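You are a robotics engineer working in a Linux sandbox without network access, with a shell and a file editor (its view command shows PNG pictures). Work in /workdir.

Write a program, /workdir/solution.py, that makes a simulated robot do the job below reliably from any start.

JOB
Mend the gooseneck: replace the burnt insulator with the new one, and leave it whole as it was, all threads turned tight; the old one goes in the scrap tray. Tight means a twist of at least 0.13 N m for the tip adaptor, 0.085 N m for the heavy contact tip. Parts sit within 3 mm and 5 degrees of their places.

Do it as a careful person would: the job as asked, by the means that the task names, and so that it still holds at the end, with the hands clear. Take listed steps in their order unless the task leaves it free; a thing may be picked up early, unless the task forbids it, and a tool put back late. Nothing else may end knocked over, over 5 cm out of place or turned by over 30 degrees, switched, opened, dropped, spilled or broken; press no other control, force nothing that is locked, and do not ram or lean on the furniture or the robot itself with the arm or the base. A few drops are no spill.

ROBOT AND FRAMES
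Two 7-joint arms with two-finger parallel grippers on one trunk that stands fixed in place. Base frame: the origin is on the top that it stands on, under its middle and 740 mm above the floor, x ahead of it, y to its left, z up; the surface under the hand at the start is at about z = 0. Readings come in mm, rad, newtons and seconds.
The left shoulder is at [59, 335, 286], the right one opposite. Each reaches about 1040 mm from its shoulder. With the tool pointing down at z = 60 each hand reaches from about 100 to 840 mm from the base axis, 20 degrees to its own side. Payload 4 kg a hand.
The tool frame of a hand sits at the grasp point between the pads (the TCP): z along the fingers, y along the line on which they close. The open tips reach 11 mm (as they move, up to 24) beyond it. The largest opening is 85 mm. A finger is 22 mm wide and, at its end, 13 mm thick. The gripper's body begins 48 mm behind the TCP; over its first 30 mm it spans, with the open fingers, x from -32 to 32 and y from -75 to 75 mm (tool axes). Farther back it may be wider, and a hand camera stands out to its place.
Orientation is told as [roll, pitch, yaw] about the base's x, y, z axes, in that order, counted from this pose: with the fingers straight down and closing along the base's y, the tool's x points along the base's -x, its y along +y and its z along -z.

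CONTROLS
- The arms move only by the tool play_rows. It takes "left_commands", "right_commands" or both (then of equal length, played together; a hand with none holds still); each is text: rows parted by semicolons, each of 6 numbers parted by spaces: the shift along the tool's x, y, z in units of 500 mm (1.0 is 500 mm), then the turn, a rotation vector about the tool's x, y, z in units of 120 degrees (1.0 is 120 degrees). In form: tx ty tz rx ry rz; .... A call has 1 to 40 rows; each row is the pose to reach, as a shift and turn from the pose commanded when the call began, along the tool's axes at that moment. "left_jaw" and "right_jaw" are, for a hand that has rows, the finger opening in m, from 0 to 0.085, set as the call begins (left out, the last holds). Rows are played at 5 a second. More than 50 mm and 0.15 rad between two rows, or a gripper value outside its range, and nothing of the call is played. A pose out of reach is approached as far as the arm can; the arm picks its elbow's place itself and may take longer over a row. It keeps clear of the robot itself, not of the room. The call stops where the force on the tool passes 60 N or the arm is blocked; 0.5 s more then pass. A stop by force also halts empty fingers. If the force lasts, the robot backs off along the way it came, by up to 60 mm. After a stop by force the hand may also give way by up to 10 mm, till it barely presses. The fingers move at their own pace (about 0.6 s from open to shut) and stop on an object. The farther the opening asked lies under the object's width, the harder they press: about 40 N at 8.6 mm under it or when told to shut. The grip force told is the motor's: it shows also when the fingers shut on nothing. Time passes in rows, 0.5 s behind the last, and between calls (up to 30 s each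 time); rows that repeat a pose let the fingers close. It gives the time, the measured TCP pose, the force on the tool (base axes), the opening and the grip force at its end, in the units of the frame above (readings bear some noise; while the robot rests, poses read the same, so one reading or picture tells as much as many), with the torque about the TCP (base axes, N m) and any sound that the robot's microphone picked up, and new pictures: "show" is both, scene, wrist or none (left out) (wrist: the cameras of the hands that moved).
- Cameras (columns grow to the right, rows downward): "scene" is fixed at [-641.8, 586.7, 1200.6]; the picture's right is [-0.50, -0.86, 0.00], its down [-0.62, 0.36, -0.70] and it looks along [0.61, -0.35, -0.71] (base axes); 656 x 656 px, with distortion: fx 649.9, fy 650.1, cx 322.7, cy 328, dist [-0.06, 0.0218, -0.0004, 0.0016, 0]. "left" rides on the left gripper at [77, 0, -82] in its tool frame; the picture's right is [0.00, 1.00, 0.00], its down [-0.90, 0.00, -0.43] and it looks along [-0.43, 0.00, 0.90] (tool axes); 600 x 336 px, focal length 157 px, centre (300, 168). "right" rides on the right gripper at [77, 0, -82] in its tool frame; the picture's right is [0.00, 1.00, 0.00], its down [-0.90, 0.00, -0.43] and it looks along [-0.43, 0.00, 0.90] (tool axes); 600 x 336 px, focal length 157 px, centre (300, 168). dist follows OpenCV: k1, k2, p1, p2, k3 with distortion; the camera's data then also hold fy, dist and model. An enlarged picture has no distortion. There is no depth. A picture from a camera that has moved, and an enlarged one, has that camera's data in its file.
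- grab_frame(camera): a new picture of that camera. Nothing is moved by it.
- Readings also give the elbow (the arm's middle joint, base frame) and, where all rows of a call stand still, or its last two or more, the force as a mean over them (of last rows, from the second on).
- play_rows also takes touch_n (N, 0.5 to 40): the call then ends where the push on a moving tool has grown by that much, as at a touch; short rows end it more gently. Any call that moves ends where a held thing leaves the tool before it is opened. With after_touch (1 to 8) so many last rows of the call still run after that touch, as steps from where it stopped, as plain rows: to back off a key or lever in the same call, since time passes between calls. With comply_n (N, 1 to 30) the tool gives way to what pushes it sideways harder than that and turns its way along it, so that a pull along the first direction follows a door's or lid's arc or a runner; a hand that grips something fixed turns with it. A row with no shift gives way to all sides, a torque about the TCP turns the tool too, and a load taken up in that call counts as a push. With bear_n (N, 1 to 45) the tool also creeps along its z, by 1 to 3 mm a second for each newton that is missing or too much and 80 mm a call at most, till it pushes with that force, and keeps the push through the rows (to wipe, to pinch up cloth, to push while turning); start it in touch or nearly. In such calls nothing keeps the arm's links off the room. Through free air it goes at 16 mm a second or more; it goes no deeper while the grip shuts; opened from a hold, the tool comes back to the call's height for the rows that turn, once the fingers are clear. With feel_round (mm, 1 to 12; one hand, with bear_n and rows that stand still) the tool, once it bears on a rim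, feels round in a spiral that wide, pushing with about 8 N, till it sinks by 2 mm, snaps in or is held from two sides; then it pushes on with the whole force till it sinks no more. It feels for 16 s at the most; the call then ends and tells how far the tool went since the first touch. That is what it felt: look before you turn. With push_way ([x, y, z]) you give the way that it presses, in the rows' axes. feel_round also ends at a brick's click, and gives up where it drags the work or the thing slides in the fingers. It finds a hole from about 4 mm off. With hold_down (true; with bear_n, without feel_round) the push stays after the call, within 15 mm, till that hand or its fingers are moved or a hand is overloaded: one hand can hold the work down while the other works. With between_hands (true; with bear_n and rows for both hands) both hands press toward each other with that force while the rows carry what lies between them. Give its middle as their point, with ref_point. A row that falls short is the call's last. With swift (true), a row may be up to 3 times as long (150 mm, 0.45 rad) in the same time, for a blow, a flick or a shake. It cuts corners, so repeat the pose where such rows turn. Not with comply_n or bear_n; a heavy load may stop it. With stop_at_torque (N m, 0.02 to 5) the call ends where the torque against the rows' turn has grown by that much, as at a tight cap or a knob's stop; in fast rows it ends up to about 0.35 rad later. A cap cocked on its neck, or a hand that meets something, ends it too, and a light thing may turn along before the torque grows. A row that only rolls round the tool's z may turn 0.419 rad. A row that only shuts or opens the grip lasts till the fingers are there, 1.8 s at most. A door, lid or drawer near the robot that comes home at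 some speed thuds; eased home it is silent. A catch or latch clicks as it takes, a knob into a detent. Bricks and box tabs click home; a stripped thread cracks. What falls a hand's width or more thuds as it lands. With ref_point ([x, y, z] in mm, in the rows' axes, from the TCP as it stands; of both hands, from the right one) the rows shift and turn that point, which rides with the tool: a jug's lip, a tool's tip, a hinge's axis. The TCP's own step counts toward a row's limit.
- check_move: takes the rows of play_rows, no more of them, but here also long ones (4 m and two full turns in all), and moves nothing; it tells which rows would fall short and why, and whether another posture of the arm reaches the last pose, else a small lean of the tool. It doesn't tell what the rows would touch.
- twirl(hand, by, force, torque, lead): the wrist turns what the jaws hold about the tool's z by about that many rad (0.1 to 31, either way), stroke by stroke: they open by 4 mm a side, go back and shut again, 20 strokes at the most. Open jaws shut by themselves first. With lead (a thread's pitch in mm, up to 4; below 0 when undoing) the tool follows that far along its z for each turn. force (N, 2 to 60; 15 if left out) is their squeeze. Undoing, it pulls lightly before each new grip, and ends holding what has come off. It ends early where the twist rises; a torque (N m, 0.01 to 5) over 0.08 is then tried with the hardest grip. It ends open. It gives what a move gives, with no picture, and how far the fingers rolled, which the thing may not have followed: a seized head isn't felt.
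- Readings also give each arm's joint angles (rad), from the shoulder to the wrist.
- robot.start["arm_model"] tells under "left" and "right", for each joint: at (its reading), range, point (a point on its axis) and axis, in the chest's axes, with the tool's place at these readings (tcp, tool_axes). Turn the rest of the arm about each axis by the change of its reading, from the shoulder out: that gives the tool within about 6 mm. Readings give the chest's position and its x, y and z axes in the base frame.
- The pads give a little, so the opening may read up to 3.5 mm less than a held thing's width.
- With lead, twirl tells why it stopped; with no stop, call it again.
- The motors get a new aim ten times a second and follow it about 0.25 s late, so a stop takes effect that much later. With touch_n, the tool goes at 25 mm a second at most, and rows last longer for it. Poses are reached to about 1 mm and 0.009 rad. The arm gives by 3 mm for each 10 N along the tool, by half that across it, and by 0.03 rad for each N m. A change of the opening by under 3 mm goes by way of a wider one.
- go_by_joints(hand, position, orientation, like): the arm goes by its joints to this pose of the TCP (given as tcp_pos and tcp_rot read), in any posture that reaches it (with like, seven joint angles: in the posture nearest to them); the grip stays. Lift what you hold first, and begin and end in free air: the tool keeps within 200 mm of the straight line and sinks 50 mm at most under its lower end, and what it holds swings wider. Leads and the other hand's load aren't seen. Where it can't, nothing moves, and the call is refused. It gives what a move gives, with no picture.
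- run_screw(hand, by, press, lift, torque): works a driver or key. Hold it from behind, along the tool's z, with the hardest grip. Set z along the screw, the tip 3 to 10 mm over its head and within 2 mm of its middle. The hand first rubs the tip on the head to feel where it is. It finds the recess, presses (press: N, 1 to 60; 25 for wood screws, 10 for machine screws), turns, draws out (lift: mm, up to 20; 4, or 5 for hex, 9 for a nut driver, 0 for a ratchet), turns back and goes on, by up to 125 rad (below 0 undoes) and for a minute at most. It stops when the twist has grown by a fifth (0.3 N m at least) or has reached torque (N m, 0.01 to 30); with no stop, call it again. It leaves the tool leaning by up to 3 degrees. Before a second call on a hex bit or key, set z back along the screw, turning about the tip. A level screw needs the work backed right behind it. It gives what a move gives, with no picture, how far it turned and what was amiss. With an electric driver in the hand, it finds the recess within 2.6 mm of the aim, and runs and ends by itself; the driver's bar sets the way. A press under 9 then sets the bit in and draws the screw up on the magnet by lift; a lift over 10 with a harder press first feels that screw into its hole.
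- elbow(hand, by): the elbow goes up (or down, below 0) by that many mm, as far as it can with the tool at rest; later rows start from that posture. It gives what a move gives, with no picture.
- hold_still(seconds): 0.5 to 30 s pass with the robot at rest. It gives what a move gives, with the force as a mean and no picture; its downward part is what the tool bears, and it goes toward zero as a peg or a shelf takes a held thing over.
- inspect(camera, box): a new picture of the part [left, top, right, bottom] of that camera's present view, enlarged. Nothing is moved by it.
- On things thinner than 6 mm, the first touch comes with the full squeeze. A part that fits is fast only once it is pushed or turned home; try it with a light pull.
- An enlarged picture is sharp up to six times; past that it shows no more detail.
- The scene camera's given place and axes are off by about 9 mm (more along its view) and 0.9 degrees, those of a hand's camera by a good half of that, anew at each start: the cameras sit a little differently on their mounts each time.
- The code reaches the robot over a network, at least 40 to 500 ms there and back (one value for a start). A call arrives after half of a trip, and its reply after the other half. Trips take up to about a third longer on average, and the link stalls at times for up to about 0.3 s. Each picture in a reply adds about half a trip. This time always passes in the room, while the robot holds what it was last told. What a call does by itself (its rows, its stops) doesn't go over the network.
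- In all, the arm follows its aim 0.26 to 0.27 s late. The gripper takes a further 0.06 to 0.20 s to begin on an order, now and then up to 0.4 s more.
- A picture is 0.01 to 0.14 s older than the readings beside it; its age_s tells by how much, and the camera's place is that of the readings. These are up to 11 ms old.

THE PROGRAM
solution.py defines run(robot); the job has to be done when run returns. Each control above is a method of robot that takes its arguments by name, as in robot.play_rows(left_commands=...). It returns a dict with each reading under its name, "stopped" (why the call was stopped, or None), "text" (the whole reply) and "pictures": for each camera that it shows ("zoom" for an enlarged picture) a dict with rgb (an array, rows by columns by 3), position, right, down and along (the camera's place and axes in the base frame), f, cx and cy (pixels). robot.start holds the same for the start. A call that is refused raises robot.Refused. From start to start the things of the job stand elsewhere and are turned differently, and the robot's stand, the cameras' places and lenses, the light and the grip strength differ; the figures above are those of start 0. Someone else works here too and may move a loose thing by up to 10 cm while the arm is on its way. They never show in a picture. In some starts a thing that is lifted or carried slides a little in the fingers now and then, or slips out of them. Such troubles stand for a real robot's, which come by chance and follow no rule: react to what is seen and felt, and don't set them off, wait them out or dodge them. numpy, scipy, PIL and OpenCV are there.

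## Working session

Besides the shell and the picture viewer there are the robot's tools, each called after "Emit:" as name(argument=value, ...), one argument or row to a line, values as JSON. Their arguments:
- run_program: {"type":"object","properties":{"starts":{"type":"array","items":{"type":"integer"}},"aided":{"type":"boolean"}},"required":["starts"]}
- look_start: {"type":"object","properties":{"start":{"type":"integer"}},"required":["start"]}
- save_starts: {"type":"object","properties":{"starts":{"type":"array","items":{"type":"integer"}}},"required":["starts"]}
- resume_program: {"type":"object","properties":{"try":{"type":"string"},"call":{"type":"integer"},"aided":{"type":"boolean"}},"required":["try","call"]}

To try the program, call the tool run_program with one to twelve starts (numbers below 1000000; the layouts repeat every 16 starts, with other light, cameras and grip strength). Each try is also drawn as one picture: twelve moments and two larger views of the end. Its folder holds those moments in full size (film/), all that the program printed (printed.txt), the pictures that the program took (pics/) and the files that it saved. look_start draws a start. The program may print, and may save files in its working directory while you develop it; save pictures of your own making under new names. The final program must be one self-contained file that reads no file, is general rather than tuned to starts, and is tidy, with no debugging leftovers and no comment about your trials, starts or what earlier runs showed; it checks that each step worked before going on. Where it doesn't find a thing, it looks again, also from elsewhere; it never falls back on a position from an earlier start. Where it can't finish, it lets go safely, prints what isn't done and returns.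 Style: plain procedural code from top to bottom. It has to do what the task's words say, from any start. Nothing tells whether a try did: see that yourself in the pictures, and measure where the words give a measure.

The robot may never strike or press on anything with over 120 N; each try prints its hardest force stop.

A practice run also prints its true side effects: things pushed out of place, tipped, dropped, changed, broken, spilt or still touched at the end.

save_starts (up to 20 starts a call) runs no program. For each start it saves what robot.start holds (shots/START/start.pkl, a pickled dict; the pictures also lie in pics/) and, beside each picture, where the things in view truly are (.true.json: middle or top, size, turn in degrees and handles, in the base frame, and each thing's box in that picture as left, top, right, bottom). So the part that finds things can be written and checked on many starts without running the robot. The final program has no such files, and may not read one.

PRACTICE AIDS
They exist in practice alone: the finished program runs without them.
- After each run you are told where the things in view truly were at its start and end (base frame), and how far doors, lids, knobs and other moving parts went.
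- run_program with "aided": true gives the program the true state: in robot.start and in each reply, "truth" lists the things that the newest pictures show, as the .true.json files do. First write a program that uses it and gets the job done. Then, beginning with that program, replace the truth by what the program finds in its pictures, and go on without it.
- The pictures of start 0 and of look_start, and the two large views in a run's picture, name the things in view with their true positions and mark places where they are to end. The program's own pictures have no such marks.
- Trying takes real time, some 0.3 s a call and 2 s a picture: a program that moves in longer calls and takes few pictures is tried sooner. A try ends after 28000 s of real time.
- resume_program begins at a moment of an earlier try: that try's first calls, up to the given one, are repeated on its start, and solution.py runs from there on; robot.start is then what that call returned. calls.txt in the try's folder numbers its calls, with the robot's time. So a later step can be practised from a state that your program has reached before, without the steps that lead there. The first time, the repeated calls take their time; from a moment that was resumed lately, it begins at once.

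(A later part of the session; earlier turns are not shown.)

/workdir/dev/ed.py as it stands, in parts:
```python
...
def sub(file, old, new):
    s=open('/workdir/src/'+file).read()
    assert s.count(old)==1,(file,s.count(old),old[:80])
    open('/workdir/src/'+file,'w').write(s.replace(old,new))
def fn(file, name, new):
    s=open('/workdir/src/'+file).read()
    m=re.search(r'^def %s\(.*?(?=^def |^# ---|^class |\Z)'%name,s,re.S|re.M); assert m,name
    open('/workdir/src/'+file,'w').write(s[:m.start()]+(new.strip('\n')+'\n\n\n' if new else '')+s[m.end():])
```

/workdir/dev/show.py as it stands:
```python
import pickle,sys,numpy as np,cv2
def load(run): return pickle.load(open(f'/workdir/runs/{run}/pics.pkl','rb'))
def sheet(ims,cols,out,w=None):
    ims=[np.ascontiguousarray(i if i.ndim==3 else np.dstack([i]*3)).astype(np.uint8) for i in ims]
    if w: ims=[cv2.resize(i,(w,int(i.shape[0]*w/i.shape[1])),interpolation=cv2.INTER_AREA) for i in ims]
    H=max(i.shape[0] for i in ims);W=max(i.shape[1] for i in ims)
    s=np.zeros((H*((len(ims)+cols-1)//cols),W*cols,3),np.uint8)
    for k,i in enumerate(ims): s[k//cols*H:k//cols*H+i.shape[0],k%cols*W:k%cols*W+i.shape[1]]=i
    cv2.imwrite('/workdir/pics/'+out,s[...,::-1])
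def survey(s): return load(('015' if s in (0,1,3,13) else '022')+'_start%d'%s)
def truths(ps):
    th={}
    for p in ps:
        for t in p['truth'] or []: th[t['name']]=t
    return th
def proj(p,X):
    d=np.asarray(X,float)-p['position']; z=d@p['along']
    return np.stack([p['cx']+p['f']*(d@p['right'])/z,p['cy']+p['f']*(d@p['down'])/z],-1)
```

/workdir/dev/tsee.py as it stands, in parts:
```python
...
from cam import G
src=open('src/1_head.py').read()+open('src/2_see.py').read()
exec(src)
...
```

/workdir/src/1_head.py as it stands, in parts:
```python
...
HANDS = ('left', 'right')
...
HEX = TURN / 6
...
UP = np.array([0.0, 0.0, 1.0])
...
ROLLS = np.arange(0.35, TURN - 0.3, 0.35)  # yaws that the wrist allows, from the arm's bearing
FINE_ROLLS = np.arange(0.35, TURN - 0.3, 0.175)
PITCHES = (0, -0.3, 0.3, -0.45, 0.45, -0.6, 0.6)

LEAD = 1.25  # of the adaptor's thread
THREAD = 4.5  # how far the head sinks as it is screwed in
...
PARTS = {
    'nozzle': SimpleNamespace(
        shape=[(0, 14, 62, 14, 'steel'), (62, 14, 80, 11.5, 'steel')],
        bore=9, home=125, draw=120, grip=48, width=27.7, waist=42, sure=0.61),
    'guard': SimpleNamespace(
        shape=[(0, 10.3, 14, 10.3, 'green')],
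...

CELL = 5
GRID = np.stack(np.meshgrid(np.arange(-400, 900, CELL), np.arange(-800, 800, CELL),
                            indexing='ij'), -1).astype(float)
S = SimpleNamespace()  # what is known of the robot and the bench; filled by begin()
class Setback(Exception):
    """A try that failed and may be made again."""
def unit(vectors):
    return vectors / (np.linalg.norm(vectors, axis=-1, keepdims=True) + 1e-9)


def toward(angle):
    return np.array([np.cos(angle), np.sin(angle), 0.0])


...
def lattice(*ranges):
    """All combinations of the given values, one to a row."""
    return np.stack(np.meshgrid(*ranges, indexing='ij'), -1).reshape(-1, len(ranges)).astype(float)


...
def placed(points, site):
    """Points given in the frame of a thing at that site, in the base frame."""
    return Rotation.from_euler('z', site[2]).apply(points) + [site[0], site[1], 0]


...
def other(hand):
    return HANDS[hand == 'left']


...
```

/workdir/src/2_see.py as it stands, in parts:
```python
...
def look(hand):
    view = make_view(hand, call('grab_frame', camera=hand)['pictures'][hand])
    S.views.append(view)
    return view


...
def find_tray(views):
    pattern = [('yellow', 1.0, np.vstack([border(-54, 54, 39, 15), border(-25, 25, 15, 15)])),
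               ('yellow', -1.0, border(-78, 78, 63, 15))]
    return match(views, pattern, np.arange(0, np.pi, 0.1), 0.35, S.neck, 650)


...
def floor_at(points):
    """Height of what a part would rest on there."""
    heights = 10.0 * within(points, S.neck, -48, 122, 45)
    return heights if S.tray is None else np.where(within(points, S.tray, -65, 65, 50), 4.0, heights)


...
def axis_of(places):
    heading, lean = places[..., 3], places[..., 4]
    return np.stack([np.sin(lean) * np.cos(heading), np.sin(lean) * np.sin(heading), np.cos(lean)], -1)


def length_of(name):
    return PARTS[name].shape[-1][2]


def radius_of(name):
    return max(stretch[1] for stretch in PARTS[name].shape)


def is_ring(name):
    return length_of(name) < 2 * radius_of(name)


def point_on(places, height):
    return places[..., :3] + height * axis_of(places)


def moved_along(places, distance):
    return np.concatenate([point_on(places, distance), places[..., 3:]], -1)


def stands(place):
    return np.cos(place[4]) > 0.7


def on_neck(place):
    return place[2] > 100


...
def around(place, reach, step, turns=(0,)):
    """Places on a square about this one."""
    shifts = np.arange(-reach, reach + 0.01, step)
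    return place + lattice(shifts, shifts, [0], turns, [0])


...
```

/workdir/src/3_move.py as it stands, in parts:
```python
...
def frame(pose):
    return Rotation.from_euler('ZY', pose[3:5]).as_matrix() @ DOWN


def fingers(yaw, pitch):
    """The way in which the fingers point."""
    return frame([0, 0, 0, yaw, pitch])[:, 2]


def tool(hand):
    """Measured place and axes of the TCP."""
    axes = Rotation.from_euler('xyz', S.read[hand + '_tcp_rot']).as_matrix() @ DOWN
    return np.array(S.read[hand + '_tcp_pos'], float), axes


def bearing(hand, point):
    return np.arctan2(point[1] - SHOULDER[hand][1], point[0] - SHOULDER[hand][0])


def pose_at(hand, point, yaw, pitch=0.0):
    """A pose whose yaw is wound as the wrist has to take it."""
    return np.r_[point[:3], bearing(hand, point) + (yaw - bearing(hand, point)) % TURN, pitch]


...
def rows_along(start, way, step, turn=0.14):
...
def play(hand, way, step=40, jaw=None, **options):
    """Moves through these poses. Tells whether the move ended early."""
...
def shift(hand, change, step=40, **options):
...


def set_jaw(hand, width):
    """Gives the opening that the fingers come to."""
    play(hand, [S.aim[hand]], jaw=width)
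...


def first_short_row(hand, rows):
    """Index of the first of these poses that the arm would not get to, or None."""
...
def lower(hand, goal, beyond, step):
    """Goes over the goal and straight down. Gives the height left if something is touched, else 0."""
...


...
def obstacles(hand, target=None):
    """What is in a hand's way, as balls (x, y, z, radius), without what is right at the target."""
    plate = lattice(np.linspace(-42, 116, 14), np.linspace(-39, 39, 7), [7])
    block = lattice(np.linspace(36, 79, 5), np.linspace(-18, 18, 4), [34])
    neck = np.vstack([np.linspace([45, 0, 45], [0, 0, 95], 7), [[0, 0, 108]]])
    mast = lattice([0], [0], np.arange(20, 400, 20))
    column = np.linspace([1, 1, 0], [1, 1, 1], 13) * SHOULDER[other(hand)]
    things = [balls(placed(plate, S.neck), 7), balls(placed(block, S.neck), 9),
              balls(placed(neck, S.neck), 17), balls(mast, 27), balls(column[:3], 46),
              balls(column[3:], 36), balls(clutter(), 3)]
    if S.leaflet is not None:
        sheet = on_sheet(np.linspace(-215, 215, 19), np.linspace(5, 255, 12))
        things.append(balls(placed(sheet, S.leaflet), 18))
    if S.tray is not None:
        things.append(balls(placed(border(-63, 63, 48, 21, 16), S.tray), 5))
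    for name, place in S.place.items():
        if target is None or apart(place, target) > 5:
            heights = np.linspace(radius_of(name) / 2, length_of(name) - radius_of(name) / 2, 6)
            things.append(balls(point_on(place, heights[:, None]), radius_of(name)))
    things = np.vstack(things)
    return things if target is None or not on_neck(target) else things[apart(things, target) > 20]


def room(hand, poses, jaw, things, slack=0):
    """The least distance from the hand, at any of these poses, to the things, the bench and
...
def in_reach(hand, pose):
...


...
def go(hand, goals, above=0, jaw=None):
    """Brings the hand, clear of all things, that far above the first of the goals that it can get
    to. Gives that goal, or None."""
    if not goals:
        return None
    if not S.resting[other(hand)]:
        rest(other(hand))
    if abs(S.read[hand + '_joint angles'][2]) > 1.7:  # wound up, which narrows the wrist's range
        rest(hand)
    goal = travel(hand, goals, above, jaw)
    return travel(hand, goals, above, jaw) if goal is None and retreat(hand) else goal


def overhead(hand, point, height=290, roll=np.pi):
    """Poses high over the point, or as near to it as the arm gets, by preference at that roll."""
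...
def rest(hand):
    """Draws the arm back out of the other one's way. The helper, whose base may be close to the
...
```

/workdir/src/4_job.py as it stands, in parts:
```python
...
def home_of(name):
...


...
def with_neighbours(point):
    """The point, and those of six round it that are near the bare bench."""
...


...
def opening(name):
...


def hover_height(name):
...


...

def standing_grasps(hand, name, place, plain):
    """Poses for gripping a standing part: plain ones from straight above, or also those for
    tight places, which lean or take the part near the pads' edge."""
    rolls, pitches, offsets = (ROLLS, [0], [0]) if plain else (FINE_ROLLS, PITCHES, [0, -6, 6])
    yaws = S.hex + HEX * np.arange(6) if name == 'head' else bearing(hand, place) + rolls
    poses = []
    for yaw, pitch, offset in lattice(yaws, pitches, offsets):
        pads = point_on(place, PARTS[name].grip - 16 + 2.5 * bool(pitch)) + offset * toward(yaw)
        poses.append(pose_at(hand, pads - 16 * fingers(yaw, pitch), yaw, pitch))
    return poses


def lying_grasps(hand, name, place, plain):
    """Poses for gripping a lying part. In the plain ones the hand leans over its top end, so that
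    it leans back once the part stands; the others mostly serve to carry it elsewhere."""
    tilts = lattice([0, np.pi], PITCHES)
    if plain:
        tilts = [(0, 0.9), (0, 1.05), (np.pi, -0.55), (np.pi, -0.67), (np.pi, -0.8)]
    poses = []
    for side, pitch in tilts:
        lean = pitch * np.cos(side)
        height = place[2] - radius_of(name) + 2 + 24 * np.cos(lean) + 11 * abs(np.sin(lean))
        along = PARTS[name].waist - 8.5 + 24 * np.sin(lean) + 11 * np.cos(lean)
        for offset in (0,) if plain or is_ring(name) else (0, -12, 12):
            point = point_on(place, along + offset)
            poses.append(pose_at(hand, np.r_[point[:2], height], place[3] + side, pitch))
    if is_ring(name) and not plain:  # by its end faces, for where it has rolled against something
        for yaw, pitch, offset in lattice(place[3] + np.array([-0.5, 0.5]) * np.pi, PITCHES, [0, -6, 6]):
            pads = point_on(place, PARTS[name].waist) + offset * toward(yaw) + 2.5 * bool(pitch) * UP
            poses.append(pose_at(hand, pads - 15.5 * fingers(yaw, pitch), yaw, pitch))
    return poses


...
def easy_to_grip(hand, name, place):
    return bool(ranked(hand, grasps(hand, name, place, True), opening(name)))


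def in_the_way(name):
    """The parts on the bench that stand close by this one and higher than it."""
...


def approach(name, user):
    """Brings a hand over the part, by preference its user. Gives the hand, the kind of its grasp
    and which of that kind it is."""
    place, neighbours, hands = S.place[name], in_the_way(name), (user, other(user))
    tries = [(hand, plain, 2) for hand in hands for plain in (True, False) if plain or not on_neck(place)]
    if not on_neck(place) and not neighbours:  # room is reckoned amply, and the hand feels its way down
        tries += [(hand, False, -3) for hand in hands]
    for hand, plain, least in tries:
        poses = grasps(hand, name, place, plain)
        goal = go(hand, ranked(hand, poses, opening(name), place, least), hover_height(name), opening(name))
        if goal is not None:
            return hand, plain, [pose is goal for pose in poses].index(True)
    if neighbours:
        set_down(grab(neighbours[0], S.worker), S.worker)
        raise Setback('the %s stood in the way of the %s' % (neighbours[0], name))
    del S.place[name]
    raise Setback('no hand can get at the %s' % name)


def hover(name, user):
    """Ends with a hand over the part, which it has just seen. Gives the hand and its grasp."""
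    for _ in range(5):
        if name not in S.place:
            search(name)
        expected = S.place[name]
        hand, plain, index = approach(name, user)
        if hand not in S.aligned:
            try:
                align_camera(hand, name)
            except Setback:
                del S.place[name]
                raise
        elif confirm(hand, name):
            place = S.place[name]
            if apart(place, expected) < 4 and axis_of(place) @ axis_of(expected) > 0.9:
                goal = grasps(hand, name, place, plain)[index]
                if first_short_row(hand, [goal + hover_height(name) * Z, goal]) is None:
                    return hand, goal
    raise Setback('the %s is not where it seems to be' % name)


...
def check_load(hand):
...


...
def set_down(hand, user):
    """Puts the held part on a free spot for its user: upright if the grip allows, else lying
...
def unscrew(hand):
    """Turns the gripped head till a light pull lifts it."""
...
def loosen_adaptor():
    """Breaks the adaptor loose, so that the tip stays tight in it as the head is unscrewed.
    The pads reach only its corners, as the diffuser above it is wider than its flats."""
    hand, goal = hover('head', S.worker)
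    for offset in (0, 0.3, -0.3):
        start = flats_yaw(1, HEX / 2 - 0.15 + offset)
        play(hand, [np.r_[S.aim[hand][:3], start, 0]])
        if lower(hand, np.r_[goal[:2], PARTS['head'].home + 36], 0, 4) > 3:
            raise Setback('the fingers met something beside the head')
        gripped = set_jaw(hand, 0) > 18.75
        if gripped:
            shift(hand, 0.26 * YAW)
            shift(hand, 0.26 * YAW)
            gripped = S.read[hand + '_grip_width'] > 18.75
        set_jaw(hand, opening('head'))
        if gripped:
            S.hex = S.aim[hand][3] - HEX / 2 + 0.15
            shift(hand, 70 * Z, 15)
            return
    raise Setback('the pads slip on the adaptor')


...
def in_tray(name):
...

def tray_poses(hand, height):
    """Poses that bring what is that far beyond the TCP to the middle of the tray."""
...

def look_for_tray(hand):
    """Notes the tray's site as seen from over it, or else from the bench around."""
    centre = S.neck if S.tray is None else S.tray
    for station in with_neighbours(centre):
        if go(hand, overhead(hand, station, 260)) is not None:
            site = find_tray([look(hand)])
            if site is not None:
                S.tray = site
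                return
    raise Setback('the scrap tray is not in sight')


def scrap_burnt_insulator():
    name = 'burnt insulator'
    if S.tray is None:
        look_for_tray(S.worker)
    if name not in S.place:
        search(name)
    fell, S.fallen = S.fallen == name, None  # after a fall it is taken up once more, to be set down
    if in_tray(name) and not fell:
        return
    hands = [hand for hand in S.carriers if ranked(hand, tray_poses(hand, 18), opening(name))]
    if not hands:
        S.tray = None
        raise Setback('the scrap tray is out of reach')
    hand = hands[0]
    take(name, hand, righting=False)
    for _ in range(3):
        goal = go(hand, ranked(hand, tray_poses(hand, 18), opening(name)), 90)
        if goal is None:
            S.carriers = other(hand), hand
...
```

```bash
cd /workdir && cp -r src src_041 && python3 - <<'E'
exec(open('dev/ed.py').read())
sub('1_head.py','''PITCHES = (0, -0.3, 0.3, -0.45, 0.45, -0.6, 0.6)
''','''PITCHES = (0, -0.3, 0.3, -0.45, 0.45, -0.6, 0.6)
SLANTS = (-0.6, -0.75, 0.75, 0.9, 1.05)  # pitches for reaching in under something
''')
sub('3_move.py','''    if abs(S.read[hand + '_joint angles'][2]) > 1.7:  # wound up, which narrows the wrist's range
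        rest(hand)''','''    joints = S.read[hand + '_joint angles']
    if abs(joints[2]) > 1.7 or abs(joints[4]) > 2.2:  # wound up, which narrows the wrist's range
        rest(hand)''')
sub('3_move.py','np.linspace(-39, 39, 7), [7])','np.linspace(-39, 39, 7), [4])')
fn('3_move.py','ranked','''
def onward(pose, distance):
    """The shift by that distance along the fingers."""
    return np.r_[distance * fingers(*pose[3:]), 0, 0]


def ranked(hand, poses, jaw, target=None, least=2, depth=0):
    """Those of the poses that are in reach and have at least that room, also above them and that
    deep onward: the handiest first, and of those turned alike only the one with most room."""
    things, best = obstacles(hand, target), {}
    low, high = S.window if target is not None and on_neck(target) else (-np.inf, np.inf)
    for pose in poses:
        if in_reach(hand, pose) and low + 0.35 < pose[3] < high - 0.35:
            way = [pose + onward(pose, step) for step in range(depth, 0, -25)]
            gap = min(room(hand, way + [pose + rise * Z for rise in (0, 20, 45)], jaw, things), 15)
            cost = 0.4 * abs(pose[3] - S.aim[hand][3]) + 6 * abs(pose[4]) - 0.2 * gap - 2 * min(gap, 2)
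            turn = tuple(pose[3:].round(2))
            if gap > least and (turn not in best or cost < best[turn][0] - 0.3):
                best[turn] = cost, pose
    return [pose for _, pose in sorted(best.values(), key=lambda pair: pair[0])]
''')
fn('4_job.py','standing_grasps','''
def pads_at(hand, point, yaw, pitch):
    """The pose that has the pads' ends at the point, raised by as much as their corners dip."""
    dip = 8 * (np.cos(pitch) - 1) + 11 * abs(np.sin(pitch))
    return pose_at(hand, point + dip * UP - 16 * fingers(yaw, pitch), yaw, pitch)


def standing_grasps(hand, name, place, style):
    """Poses for gripping a standing part: plain ones from straight above, or also those for
    tight places, which lean or take the part near the pads' edge."""
    yaws = S.hex + HEX * np.arange(6) if name == 'head' else bearing(hand, place) + style.rolls
    pads = point_on(place, PARTS[name].grip - 16)
    return [pads_at(hand, pads + offset * toward(yaw), yaw, pitch)
            for yaw, pitch, offset in lattice(yaws, style.pitches, style.offsets)]
''')
fn('4_job.py','lying_grasps','''
def lying_grasps(hand, name, place, style):
    """Poses for gripping a lying part. In the plain ones the hand leans over its top end, so that
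    it leans back once the part stands; the others mostly serve to carry it elsewhere."""
    tilts = lattice([0, np.pi], style.pitches)
    if style is PLAIN:
        tilts = [(0, 0.9), (0, 1.05), (np.pi, -0.55), (np.pi, -0.67), (np.pi, -0.8)]
    rises = [0, 9] if name == 'nozzle' and style is not PLAIN else [0]  # 9 is enough to clear the plate
    poses = []
    for side, pitch in tilts:
        lean = pitch * np.cos(side)
        height = place[2] - radius_of(name) + 2 + 24 * np.cos(lean) + 11 * abs(np.sin(lean))
        along = PARTS[name].waist - 8.5 + 24 * np.sin(lean) + 11 * np.cos(lean)
        for offset, rise in lattice([0] if is_ring(name) else style.offsets, rises):
            point = point_on(place, along + 2 * offset)
            poses.append(pose_at(hand, np.r_[point[:2], height + rise], place[3] + side, pitch))
    if is_ring(name) and style is not PLAIN:  # by its end faces, for where it has rolled against something
        middle, yaws = point_on(place, PARTS[name].waist), place[3] + np.array([-0.5, 0.5]) * np.pi
        poses += [pads_at(hand, middle + offset * toward(yaw), yaw, pitch)
                  for yaw, pitch, offset in lattice(yaws, style.pitches, style.offsets)]
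    return poses
''')
fn('4_job.py','grasps','''
def grasps(hand, name, place, style):
    """The poses to which the hand comes down for gripping the part in that style."""
    poses = (standing_grasps if stands(place) else lying_grasps)(hand, name, place, style)
    return [pose - onward(pose, style.depth) for pose in poses]
''')
sub('4_job.py','grasps(hand, name, place, True)','grasps(hand, name, place, PLAIN)')
sub('1_head.py','''CELL = 5
''','''# Styles of grasp. depth: how far the hand, once it has come down, goes on along its fingers.
PLAIN = SimpleNamespace(rolls=ROLLS, pitches=[0], offsets=[0], depth=0)
CRAMPED = SimpleNamespace(rolls=FINE_ROLLS, pitches=PITCHES, offsets=[0, -6, 6], depth=0)
SLANTING = SimpleNamespace(rolls=FINE_ROLLS, pitches=SLANTS, offsets=[0, -6, 6], depth=50)

CELL = 5
''')
fn('4_job.py','approach','''
def approach(name, user):
    """Brings a hand over the part, by preference its user. Gives the hand, the style of its grasp
    and which of that style it is."""
    place, neighbours, hands = S.place[name], in_the_way(name), (user, other(user))
    styles = [PLAIN] if on_neck(place) else [PLAIN, CRAMPED]
    tries = [(hand, style, 2) for hand in hands for style in styles]
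    if not on_neck(place) and not neighbours:  # room is reckoned amply, and the hand feels its way
        for style, least in ((SLANTING, 2), (CRAMPED, -3), (SLANTING, -3)):
            tries += [(hand, style, least) for hand in hands]
    for hand, style, least in tries:
        poses = grasps(hand, name, place, style)
        goals = ranked(hand, poses, opening(name), place, least, style.depth)
        goal = go(hand, goals, hover_height(name), opening(name))
        if goal is not None:
            return hand, style, [pose is goal for pose in poses].index(True)
    if neighbours:
        set_down(grab(neighbours[0], S.worker), S.worker)
        raise Setback('the %s stood in the way of the %s' % (neighbours[0], name))
    del S.place[name]
    raise Setback('no hand can get at the %s' % name)
''')
sub('4_job.py','''    """Ends with a hand over the part, which it has just seen. Gives the hand and its grasp."""''','''    """Ends with a hand over the part, which it has just seen. Gives the hand, the pose to come
    down to and the shift from there to the grasp."""''')
sub('4_job.py','hand, plain, index = approach','hand, style, index = approach')
sub('4_job.py','''                goal = grasps(hand, name, place, plain)[index]
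                if first_short_row(hand, [goal + hover_height(name) * Z, goal]) is None:
                    return hand, goal
''','''                goal = grasps(hand, name, place, style)[index]
                inward = onward(goal, style.depth)
                if first_short_row(hand, [goal + hover_height(name) * Z, goal, goal + inward]) is None:
                    return hand, goal, inward
''')
s=open('src/4_job.py').read().replace("hand, goal = hover('head', S.worker)","hand, goal, _ = hover('head', S.worker)"); open('src/4_job.py','w').write(s)
fn('4_job.py','grab','''
def close_on(hand, name, goal, inward, width):
    """Goes down and in to the part and shuts the fingers, which should come to that width."""
    play(hand, [np.r_[S.aim[hand][:3], goal[3:]]])
    free = lower(hand, goal, 0, 4) <= 3
    entry = S.aim[hand]
    if free and inward.any():
        shift(hand, inward, 4, touch_n=3)
        free = np.linalg.norm(entry + inward - S.aim[hand]) < 4
    if not free or abs(set_jaw(hand, 0) - width) > 2:
        play(hand, [entry], 8, jaw=opening(name))
        if not on_neck(S.place[name]):  # it may stand or lie otherwise than it seemed
            del S.place[name]
            S.followed = []
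        raise Setback('the fingers do not get round the %s' % name)


def grab(name, user):
    """Grips the part and lifts it. Gives the hand that has it."""
    hand, goal, inward = hover(name, user)
    place = S.place[name]
    by_ends = abs(axis_of(place) @ frame(goal)[:, 1]) > 0.7
    width = PARTS[name].width if stands(place) else length_of(name) if by_ends else 2 * radius_of(name)
    close_on(hand, name, goal, inward, width)
    if name == 'head' and on_neck(place):
        unscrew(hand)
        place = np.r_[place[:2], tool(hand)[0][2] - PARTS[name].grip, 0, 0]
    position, axes = tool(hand)
    centred = [1, by_ends, 1]  # the pads centre the part between them
    S.load[hand] = SimpleNamespace(name=name, foot=(place[:3] - position) @ axes * centred,
                                   axis=unit(axis_of(place) @ frame(S.aim[hand]) * centred))
    del S.place[name]
    S.followed = []
    out = S.aim[hand] - inward
    lift = PARTS[name].draw if on_neck(place) else 35
    play(hand, rows_along(S.aim[hand], [out, out + 12 * Z], 4) + [out + lift * Z], 12)
    check_load(hand)
    return hand
''')
sub('4_job.py','''            del S.place[name]
            S.followed = []
        raise Setback('the fingers do''','''            del S.place[name]
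        raise Setback('the fingers do''')
fn('4_job.py','look_for_tray','''
def look_for_tray(hand):
    """Notes the tray's site as seen from over it, or else from the bench around."""
    for station in with_neighbours(S.neck if S.tray is None else S.tray):
        for roll in (np.pi, 1.3, 5.0):
            if go(hand, overhead(hand, station, 290, roll)) is None:
                break
            site = find_tray([look(hand)])
            if site is not None:
                S.tray = site
                return
    raise Setback('the scrap tray is not in sight')
''')
sub('4_job.py','''    hands = [hand for hand in S.carriers if ranked(hand, tray_poses(hand, 18), opening(name))]
''','''    target = S.place[name] if in_tray(name) else None
    hands = [hand for hand in S.carriers if ranked(hand, tray_poses(hand, 18), opening(name), target)]
''')
E
awk 'length>110{print FILENAME": "FNR": "length}' src/*.py
cat > /tmp/u.py <<'E'
__name__='x'; exec(open('/workdir/dev/rv.py').read())
import pickle,time
for run,name,place in (('041_start0','nozzle',None),('041_start1','nozzle',None),('041_start11','guard',None),('041_start15','guard',[109,112,10,0,0]),('041_start4','burnt insulator',[35,-297,0,0,0])):
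    vars(S).update(pickle.load(open('runs/%s/state.pkl'%run,'rb')))
    pl=S.last_seen[name] if place is None else np.array(place,float); S.place[name]=pl
    print(run,pl,point_on(pl,length_of(name)/2))
    for hand in HANDS:
        for st,n in ((CRAMPED,'cr'),(SLANTING,'sl')):
            t=time.time(); g=grasps(hand,name,pl,st)
            r=[ranked(hand,g,opening(name),pl,l,st.depth) for l in (2,-3,-8)]
            print('  ',hand,n,len(g),[len(x) for x in r],next((x[0] for x in r if x),None),'%.1fs'%(time.time()-t))
E
python3 /tmp/u.py
```

```text
041_start0 [-14.2  206.84  14.     4.69   1.57] [-15.1  166.85  14.  ]
   left cr 84 [0, 0, 0] None 0.1s
   left sl 60 [0, 0, 0] None 0.1s
   right cr 84 [0, 0, 0] None 0.2s
   right sl 60 [0, 0, 0] None 0.1s
041_start1 [  24.96 -201.28   14.      2.97    1.57] [ -14.45 -194.45   14.  ]
   left cr 84 [0, 0, 3] [  -7.06 -195.73   35.     -0.17    0.  ] 0.6s
   left sl 60 [0, 0, 0] None 0.9s
   right cr 84 [0, 0, 0] None 0.3s
   right sl 60 [0, 0, 0] None 0.4s
041_start11 [ 200.81 -304.3    20.3     0.72    1.57] [ 206.05 -299.66   20.3 ]
   left cr 56 [0, 0, 0] None 0.4s
   left sl 40 [0, 0, 1] [ 172.24 -261.49   73.94   -0.85   -0.75] 0.1s
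   right cr 56 [0, 0, 0] None 0.1s
   right sl 40 [0, 0, 0] None 0.1s
041_start15 [109. 112.  10.   0.   0.] [109. 112.  17.]
   left cr 693 [0, 2, 5] [123.93 110.26  38.52   3.03  -0.6 ] 1.5s
   left sl 495 [0, 13, 22] [146.2  114.19  79.79   3.2   -0.6 ] 1.9s
   right cr 693 [0, 2, 7] [123.95 110.41  38.52   3.04  -0.6 ] 3.4s
   right sl 495 [1, 20, 33] [ 69.37 153.32  58.86   2.34   1.05] 2.5s
041_start4 [  35. -297.    0.    0.    0.] [  35. -297.    8.]
   left cr 693 [0, 0, 0] None 2.1s
   left sl 495 [0, 0, 0] None 1.4s
   right cr 693 [0, 0, 0] None 0.3s
   right sl 495 [0, 0, 0] None 0.2s
```

```bash
cd /workdir && cat > /tmp/u.py <<'E'
__name__='x'; exec(open('/workdir/dev/rv.py').read())
import pickle,time
def why(hand,poses,jaw,things):
    half=jaw/2
    boxes = [((-20, -half - 35, -48), (20, half + 35, -14)), ((-34, -70, -85), (34, 70, -48)),
             ((-62, -46, -370), (45, 46, -70)), ((40, -22, -120), (108, 22, -72)),
             ((40, -50, -180), (103, 50, -140)), ((-11, -half - 14, -14), (11, half + 14, 24))]
    middle, size = np.mean(boxes, 1), np.ptp(boxes, axis=1) / 2
    out=[]
    for k,pose in enumerate(poses):
        axes=frame(pose)
        gaps=np.linalg.norm(np.maximum(np.abs(((things[:, :3] - pose[:3]) @ axes)[:, None] - middle) - size,0),axis=-1)-things[:,3:]
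        i,b=np.unravel_index(gaps.argmin(),gaps.shape); out.append((gaps.min().round(1),k,int(b),things[i].round().tolist()))
        g=pose[2]+middle@axes[2]-size@np.abs(axes[2]); out.append((g[:5].min().round(1),k,int(g[:5].argmin()),'bench'))
    return min(out,key=lambda x:x[0])
for run,name,place in (('041_start0','nozzle',None),('041_start1','nozzle',None),('041_start11','guard',None)):
    vars(S).update(pickle.load(open('runs/%s/state.pkl'%run,'rb')))
    pl=S.last_seen[name]; S.place[name]=pl
    print(run,pl,S.neck)
    for hand in HANDS:
        things=obstacles(hand,pl); rs=[]
        for st,n in ((CRAMPED,'cr'),(SLANTING,'sl')):
            for pose in grasps(hand,name,pl,st):
                way = [pose + onward(pose, step) for step in range(st.depth, 0, -25)]+[pose+r*Z for r in (0,20,45)]
                rs.append((why(hand,way,opening(name),things),in_reach(hand,pose),n,pose))
        rs.sort(key=lambda r:-r[0][0])
        for r in rs[:2]+[r for r in rs if r[1]][:3]: print('  ',hand,str(r).replace('np.float64','').replace('np.',''))
E
python3 /tmp/u.py
```

```text
041_start0 [-14.2  206.84  14.     4.69   1.57] [ 41.53 154.1    4.7 ]
   left (((0.0), 0, 5, [16.0, 184.0, 4.0, 7.0]), False_, 'cr', array([-14.67, 185.88,  37.4 ,  -1.59,  -0.45]))
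   left (((0.0), 0, 5, [16.0, 184.0, 4.0, 7.0]), False_, 'cr', array([-14.67, 185.88,  37.4 ,   1.55,   0.45]))
   left (((-17.0), 0, 1, [41.0, 132.0, 70.0, 17.0]), True_, 'cr', array([-15.08, 167.75,  28.18,   1.55,  -0.3 ]))
   left (((-17.0), 0, 1, [41.0, 147.0, 87.0, 17.0]), True_, 'cr', array([-15.08, 167.75,  37.18,   1.55,  -0.3 ]))
   left (((-21.6), 0, 2, [0.0, 0.0, 360.0, 27.0]), True_, 'cr', array([-15.35, 155.75,  28.18,   1.55,  -0.3 ]))
   right (((-9.5), 0, 2, [60.0, 330.0, 286.0, 36.0]), False_, 'cr', array([-14.76, 181.93,  37.18,   7.83,   0.3 ]))
   right (((-10.1), 0, 2, [60.0, 330.0, 286.0, 36.0]), False_, 'cr', array([-14.76, 181.93,  28.18,   7.83,   0.3 ]))
   right (((-14.6), 0, 4, [60.0, 330.0, 167.0, 36.0]), True_, 'cr', array([-14.76, 181.93,  28.18,   4.69,  -0.3 ]))
   right (((-14.6), 1, 4, [60.0, 330.0, 191.0, 36.0]), True_, 'cr', array([-14.76, 181.93,  37.18,   4.69,  -0.3 ]))
   right (((-14.6), 0, 4, [60.0, 330.0, 119.0, 36.0]), True_, 'cr', array([-14.94, 173.88,  28.4 ,   4.69,  -0.45]))
041_start1 [  24.96 -201.28   14.      2.97    1.57] [ 107.49 -204.36    1.58]
   left (((-4.1), 0, 4, [-119.0, -236.0, 164.0, 18.0]), True_, 'cr', array([  -7.06, -195.73,   35.  ,   -0.17,    0.  ]))
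   left (((-5.2), 0, 2, [107.0, -204.0, 198.0, 9.0]), True_, 'cr', array([ -11.41, -194.98,   37.18,   -0.17,    0.3 ]))
   left (((-4.1), 0, 4, [-119.0, -236.0, 164.0, 18.0]), True_, 'cr', array([  -7.06, -195.73,   35.  ,   -0.17,    0.  ]))
   left (((-5.2), 0, 2, [107.0, -204.0, 198.0, 9.0]), True_, 'cr', array([ -11.41, -194.98,   37.18,   -0.17,    0.3 ]))
   left (((-6.0), 0, 5, [-51.0, -235.0, 28.0, 18.0]), True_, 'cr', array([ -23.24, -192.93,   37.18,   -0.17,    0.3 ]))
   right (((-4.1), 0, 4, [-119.0, -236.0, 164.0, 18.0]), False_, 'cr', array([  -7.06, -195.73,   35.  ,    6.11,    0.  ]))
   right (((-5.2), 0, 2, [107.0, -204.0, 198.0, 9.0]), False_, 'cr', array([ -11.41, -194.98,   37.18,    6.11,    0.3 ]))
   right (((-17.0), 0, 2, [107.0, -174.0, 62.0, 17.0]), True_, 'sl', array([  49.81, -205.59,   48.36,    6.11,    1.05]))
   right (((-17.0), 0, 2, [107.0, -174.0, 62.0, 17.0]), True_, 'sl', array([  49.81, -205.59,   57.36,    6.11,    1.05]))
   right (((-17.0), 0, 1, [107.0, -159.0, 45.0, 17.0]), True_, 'sl', array([  61.63, -207.63,   48.36,    6.11,    1.05]))
041_start11 [ 200.81 -304.3    20.3     0.72    1.57] [ 202.37 -284.23    5.52]
   left (((-6.2), 0, 1, [202.0, -284.0, 95.0, 17.0]), True_, 'sl', array([ 172.24, -261.49,   73.94,   -0.85,   -0.75]))
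   left (((-12.2), 0, 1, [202.0, -284.0, 95.0, 17.0]), True_, 'sl', array([ 176.22, -265.98,   73.94,   -0.85,   -0.75]))
   left (((-6.2), 0, 1, [202.0, -284.0, 95.0, 17.0]), True_, 'sl', array([ 172.24, -261.49,   73.94,   -0.85,   -0.75]))
   left (((-12.2), 0, 1, [202.0, -284.0, 95.0, 17.0]), True_, 'sl', array([ 176.22, -265.98,   73.94,   -0.85,   -0.75]))
   left (((-12.2), 0, 1, [202.0, -284.0, 95.0, 17.0]), True_, 'sl', array([ 176.22, -265.98,   73.94,    2.3 ,    0.75]))
   right (((-6.2), 0, 1, [202.0, -284.0, 95.0, 17.0]), False_, 'sl', array([ 172.24, -261.49,   73.94,    5.44,   -0.75]))
   right (((-9.0), 0, 5, [216.0, -322.0, 34.0, 9.0]), False_, 'sl', array([ 175.21, -326.98,   79.29,    0.72,   -0.6 ]))
   right (((-17.0), 0, 5, [235.0, -315.0, 45.0, 17.0]), True_, 'cr', array([ 214.92, -291.8 ,   38.4 ,    3.87,   -0.45]))
   right (((-17.0), 0, 5, [235.0, -315.0, 45.0, 17.0]), True_, 'cr', array([ 216.63, -290.28,   38.02,    3.87,   -0.6 ]))
   right (((-17.0), 0, 0, [235.0, -315.0, 45.0, 17.0]), True_, 'cr', array([ 210.67, -304.86,   38.7 ,    5.44,    0.45]))
```

```bash
cd /workdir && cat > /tmp/u.py <<'E'
__name__='x'; exec(open('/workdir/dev/rv.py').read())
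import pickle,time,collections
rng=np.random.default_rng(0)
for run in ('041_start0','041_start1','041_start10','041_start11','041_start15'):
    vars(S).update(pickle.load(open('runs/%s/state.pkl'%run,'rb')))
    name='guard'; c=collections.Counter(); S.place={k:home_of(k) for k in ('head',)}
    n=0
    while n<16:
        q=np.r_[rng.uniform(-70,60),rng.uniform(-70,70),0]
        if q[0]>14 and abs(q[1])<38 or 0<max(-48-q[0],abs(q[1])-45)<11: continue
        n+=1; p=placed(q[None],S.neck)[0]; z=floor_at(p[None])[0]
        pl=np.r_[p[:2],z,0,0] if n%2 else moved_along(np.r_[p[:2],z+10.3,rng.uniform(0,np.pi),np.pi/2],-7)
        S.place[name]=pl; res='none'
        for st,l,nm in ((PLAIN,2,'plain'),(CRAMPED,2,'cr'),(CRAMPED,-3,'cr-3'),(SLANTING,2,'sl'),(SLANTING,-3,'sl-3')):
            if any(ranked(h,grasps(h,name,pl,st),opening(name),pl,l,st.depth) for h in HANDS): res=nm; break
        c[res]+=1
    print(run,dict(c),flush=True)
E
time python3 /tmp/u.py
```

```text
041_start0 {'cr': 9, 'plain': 1, 'cr-3': 5, 'none': 1}
041_start1 {'cr-3': 3, 'none': 7, 'sl-3': 1, 'cr': 4, 'plain': 1}
041_start10 {'none': 3, 'cr-3': 5, 'cr': 5, 'sl-3': 3}
041_start11 {'none': 2, 'cr': 4, 'sl-3': 3, 'cr-3': 4, 'sl': 1, 'plain': 2}
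041_start15 {'cr-3': 4, 'sl-3': 3, 'cr': 6, 'plain': 1, 'none': 2}
real	2m3.474s
user	1m27.514s
sys	0m0.471s
```

```bash
cd /workdir; ls; cat mk.sh; wc -l src/*.py; cat src/1_head.py
```

```text
dev
mk.sh
pics
runs
sheet.py
shots
solution.py
src
src_024
src_029
src_032
src_038
src_041
start0
#!/bin/sh
# mk.sh final | mk.sh dev [extra files]
cd /workdir
if [ "$1" = final ]; then cat src/*.py > solution.py; else shift; cat src/*.py dev/hooks.py "$@" > solution.py; fi
python3 -m py_compile solution.py && rm -rf __pycache__
  145 src/1_head.py
  314 src/2_see.py
  317 src/3_move.py
  726 src/4_job.py
 1502 total
"""Mends the gooseneck: swaps its burnt insulator for the new one.

One arm, the worker, takes off the nozzle and the spatter guard, unscrews the "head" (adaptor,
diffuser and contact tip in one piece), stands them on the bench, swaps the insulators and builds
all up again. The other arm helps with what lies out of the worker's reach.

Lengths are in mm, angles in rad. A pose of a hand is [x, y, z, yaw, pitch] of its TCP.
A place of a part is [x, y, z, heading, lean]: the middle of its foot and the way its axis points.
A site of a large thing is [x, y, yaw].
"""
import re
from types import SimpleNamespace

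import cv2
import numpy as np
from scipy.optimize import least_squares
from scipy.spatial.transform import Rotation

HANDS = ('left', 'right')
SHOULDER = {'left': np.array([60.0, 330.0, 286.0]), 'right': np.array([60.0, -330.0, 286.0])}
OUTWARD = {'left': 1, 'right': -1}
TURN = 2 * np.pi
HEX = TURN / 6
DOWN = np.diag([-1.0, 1.0, -1.0])
UP = np.array([0.0, 0.0, 1.0])
X, Y, Z, YAW, PITCH = np.eye(5)
ROLLS = np.arange(0.35, TURN - 0.3, 0.35)  # yaws that the wrist allows, from the arm's bearing
FINE_ROLLS = np.arange(0.35, TURN - 0.3, 0.175)
PITCHES = (0, -0.3, 0.3, -0.45, 0.45, -0.6, 0.6)
SLANTS = (-0.6, -0.75, 0.75, 0.9, 1.05)  # pitches for reaching in under something

LEAD = 1.25  # of the adaptor's thread
THREAD = 4.5  # how far the head sinks as it is screwed in
SLIDE = 20  # how far a carried part is allowed for to hang lower than it was gripped
SPACING = 130  # between parts on the bench, so that the hand fits between them
TIGHT = 0.19  # N m on the tip, which passes through both threads
FLANK = 1.7  # the width of the lying nozzle's flanks, which mirror the bench
SURE = 0.4  # the least likeness at which a part counts as seen on the gooseneck

# Ranges of log(red/green), log(blue/green) and log(brightness), counted from the bench's wood.
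COLOURS = {
    'wood': ((-0.06, 0.07), (-0.14, 0.10), (-1.0, 0.6)),
    'plate': ((-0.30, -0.13), (0.26, 0.47), (-2.0, -0.45)),
    'blue': ((-0.80, -0.22), (0.50, 1.20), (-1.3, 0.4)),
    'yellow': ((-0.05, 0.22), (-1.60, -0.25), (-1.3, 0.7)),
    'white': ((-0.22, -0.05), (0.10, 0.36), (-0.4, 1.3)),
    'steel': ((-0.35, -0.02), (0.10, 0.50), (-0.6, 1.5)),
    'red': ((0.22, 1.60), (-0.05, 0.50), (-1.9, 0.6)),
    'green': ((-0.90, -0.20), (-0.25, 0.19), (-1.7, 0.6)),
    'copper': ((0.15, 0.80), (-0.50, 0.08), (-1.5, 0.9)),
    'glint': ((-0.12, 0.80), (-0.50, 0.35), (-1.5, 1.5)),
    'burnt': ((-0.10, 0.35), (-0.45, 0.40), (-2.5, -0.4)),
}

# shape: stretches (from height, radius, to height, radius, colour) along the axis; bore: radius
# of the opening on top; home: height of the foot on the gooseneck; draw: how far it is lifted to
# come off; grip: height of the TCP over the foot, and width: between the pads there; waist: the
# height at which it is gripped when it lies; sure: the least likeness at which it counts as seen
# on the bench.
PARTS = {
    'nozzle': SimpleNamespace(
        shape=[(0, 14, 62, 14, 'steel'), (62, 14, 80, 11.5, 'steel')],
        bore=9, home=125, draw=120, grip=48, width=27.7, waist=42, sure=0.61),
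    'guard': SimpleNamespace(
        shape=[(0, 10.3, 14, 10.3, 'green')],
        bore=7.7, home=171, draw=50, grip=26.5, width=20.2, waist=7, sure=0.55),
    'head': SimpleNamespace(
        shape=[(12, 9, 23, 9, 'yellow'), (23, 9.2, 41, 9.2, 'white'),
               (41, 6.5, 58, 6.5, 'copper'), (58, 5.8, 72.5, 3.5, 'copper')],
        bore=0, home=130, draw=35, grip=69.5, width=12.5, waist=31, sure=0.46),
    'burnt insulator': SimpleNamespace(
        shape=[(0, 10.5, 16, 10.5, 'burnt')],
        bore=0, home=125, draw=35, grip=26.5, width=20.7, waist=8, sure=0.55),
    'new insulator': SimpleNamespace(
        shape=[(0, 10.5, 16, 10.5, 'red')],
        bore=7.5, home=125, draw=35, grip=26.5, width=20.7, waist=8, sure=0.55),
}

# Styles of grasp. depth: how far the hand, once it has come down, goes on along its fingers.
PLAIN = SimpleNamespace(rolls=ROLLS, pitches=[0], offsets=[0], depth=0)
CRAMPED = SimpleNamespace(rolls=FINE_ROLLS, pitches=PITCHES, offsets=[0, -6, 6], depth=0)
SLANTING = SimpleNamespace(rolls=FINE_ROLLS, pitches=SLANTS, offsets=[0, -6, 6], depth=50)

CELL = 5
GRID = np.stack(np.meshgrid(np.arange(-400, 900, CELL), np.arange(-800, 800, CELL),
                            indexing='ij'), -1).astype(float)

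S = SimpleNamespace()  # what is known of the robot and the bench; filled by begin()


class Setback(Exception):
    """A try that failed and may be made again."""


def unit(vectors):
    return vectors / (np.linalg.norm(vectors, axis=-1, keepdims=True) + 1e-9)


def toward(angle):
    return np.array([np.cos(angle), np.sin(angle), 0.0])


def apart(points, point):
    """Distance as seen from above."""
    return np.linalg.norm(points[..., :2] - point[:2], axis=-1)


def lattice(*ranges):
    """All combinations of the given values, one to a row."""
    return np.stack(np.meshgrid(*ranges, indexing='ij'), -1).reshape(-1, len(ranges)).astype(float)


def border(left, right, half_width, z, count=9):
    """Points round a rectangle."""
    return np.vstack([lattice(np.linspace(left, right, count), [-half_width, half_width], [z]),
                      lattice([left, right], np.linspace(-half_width, half_width, count), [z])])


def placed(points, site):
    """Points given in the frame of a thing at that site, in the base frame."""
    return Rotation.from_euler('z', site[2]).apply(points) + [site[0], site[1], 0]


def within(points, site, left, right, half_width):
    """Whether the points lie over that rectangle of a thing."""
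    offsets = points[..., :2] - site[:2]
    along, across = offsets @ toward(site[2])[:2], offsets @ toward(site[2] + np.pi / 2)[:2]
    return (left < along) & (along < right) & (np.abs(across) < half_width)


def cell_of(points):
    """Indices into the grid over the bench."""
    cells = np.round((points[:, :2] - GRID[0, 0]) / CELL).astype(int)
    return tuple(np.clip(cells, 0, np.subtract(GRID.shape[:2], 1)).T)


def other(hand):
    return HANDS[hand == 'left']


def call(name, **arguments):
    reply = getattr(S.robot, name)(**arguments)
    S.read.update(reply)
    return reply
```

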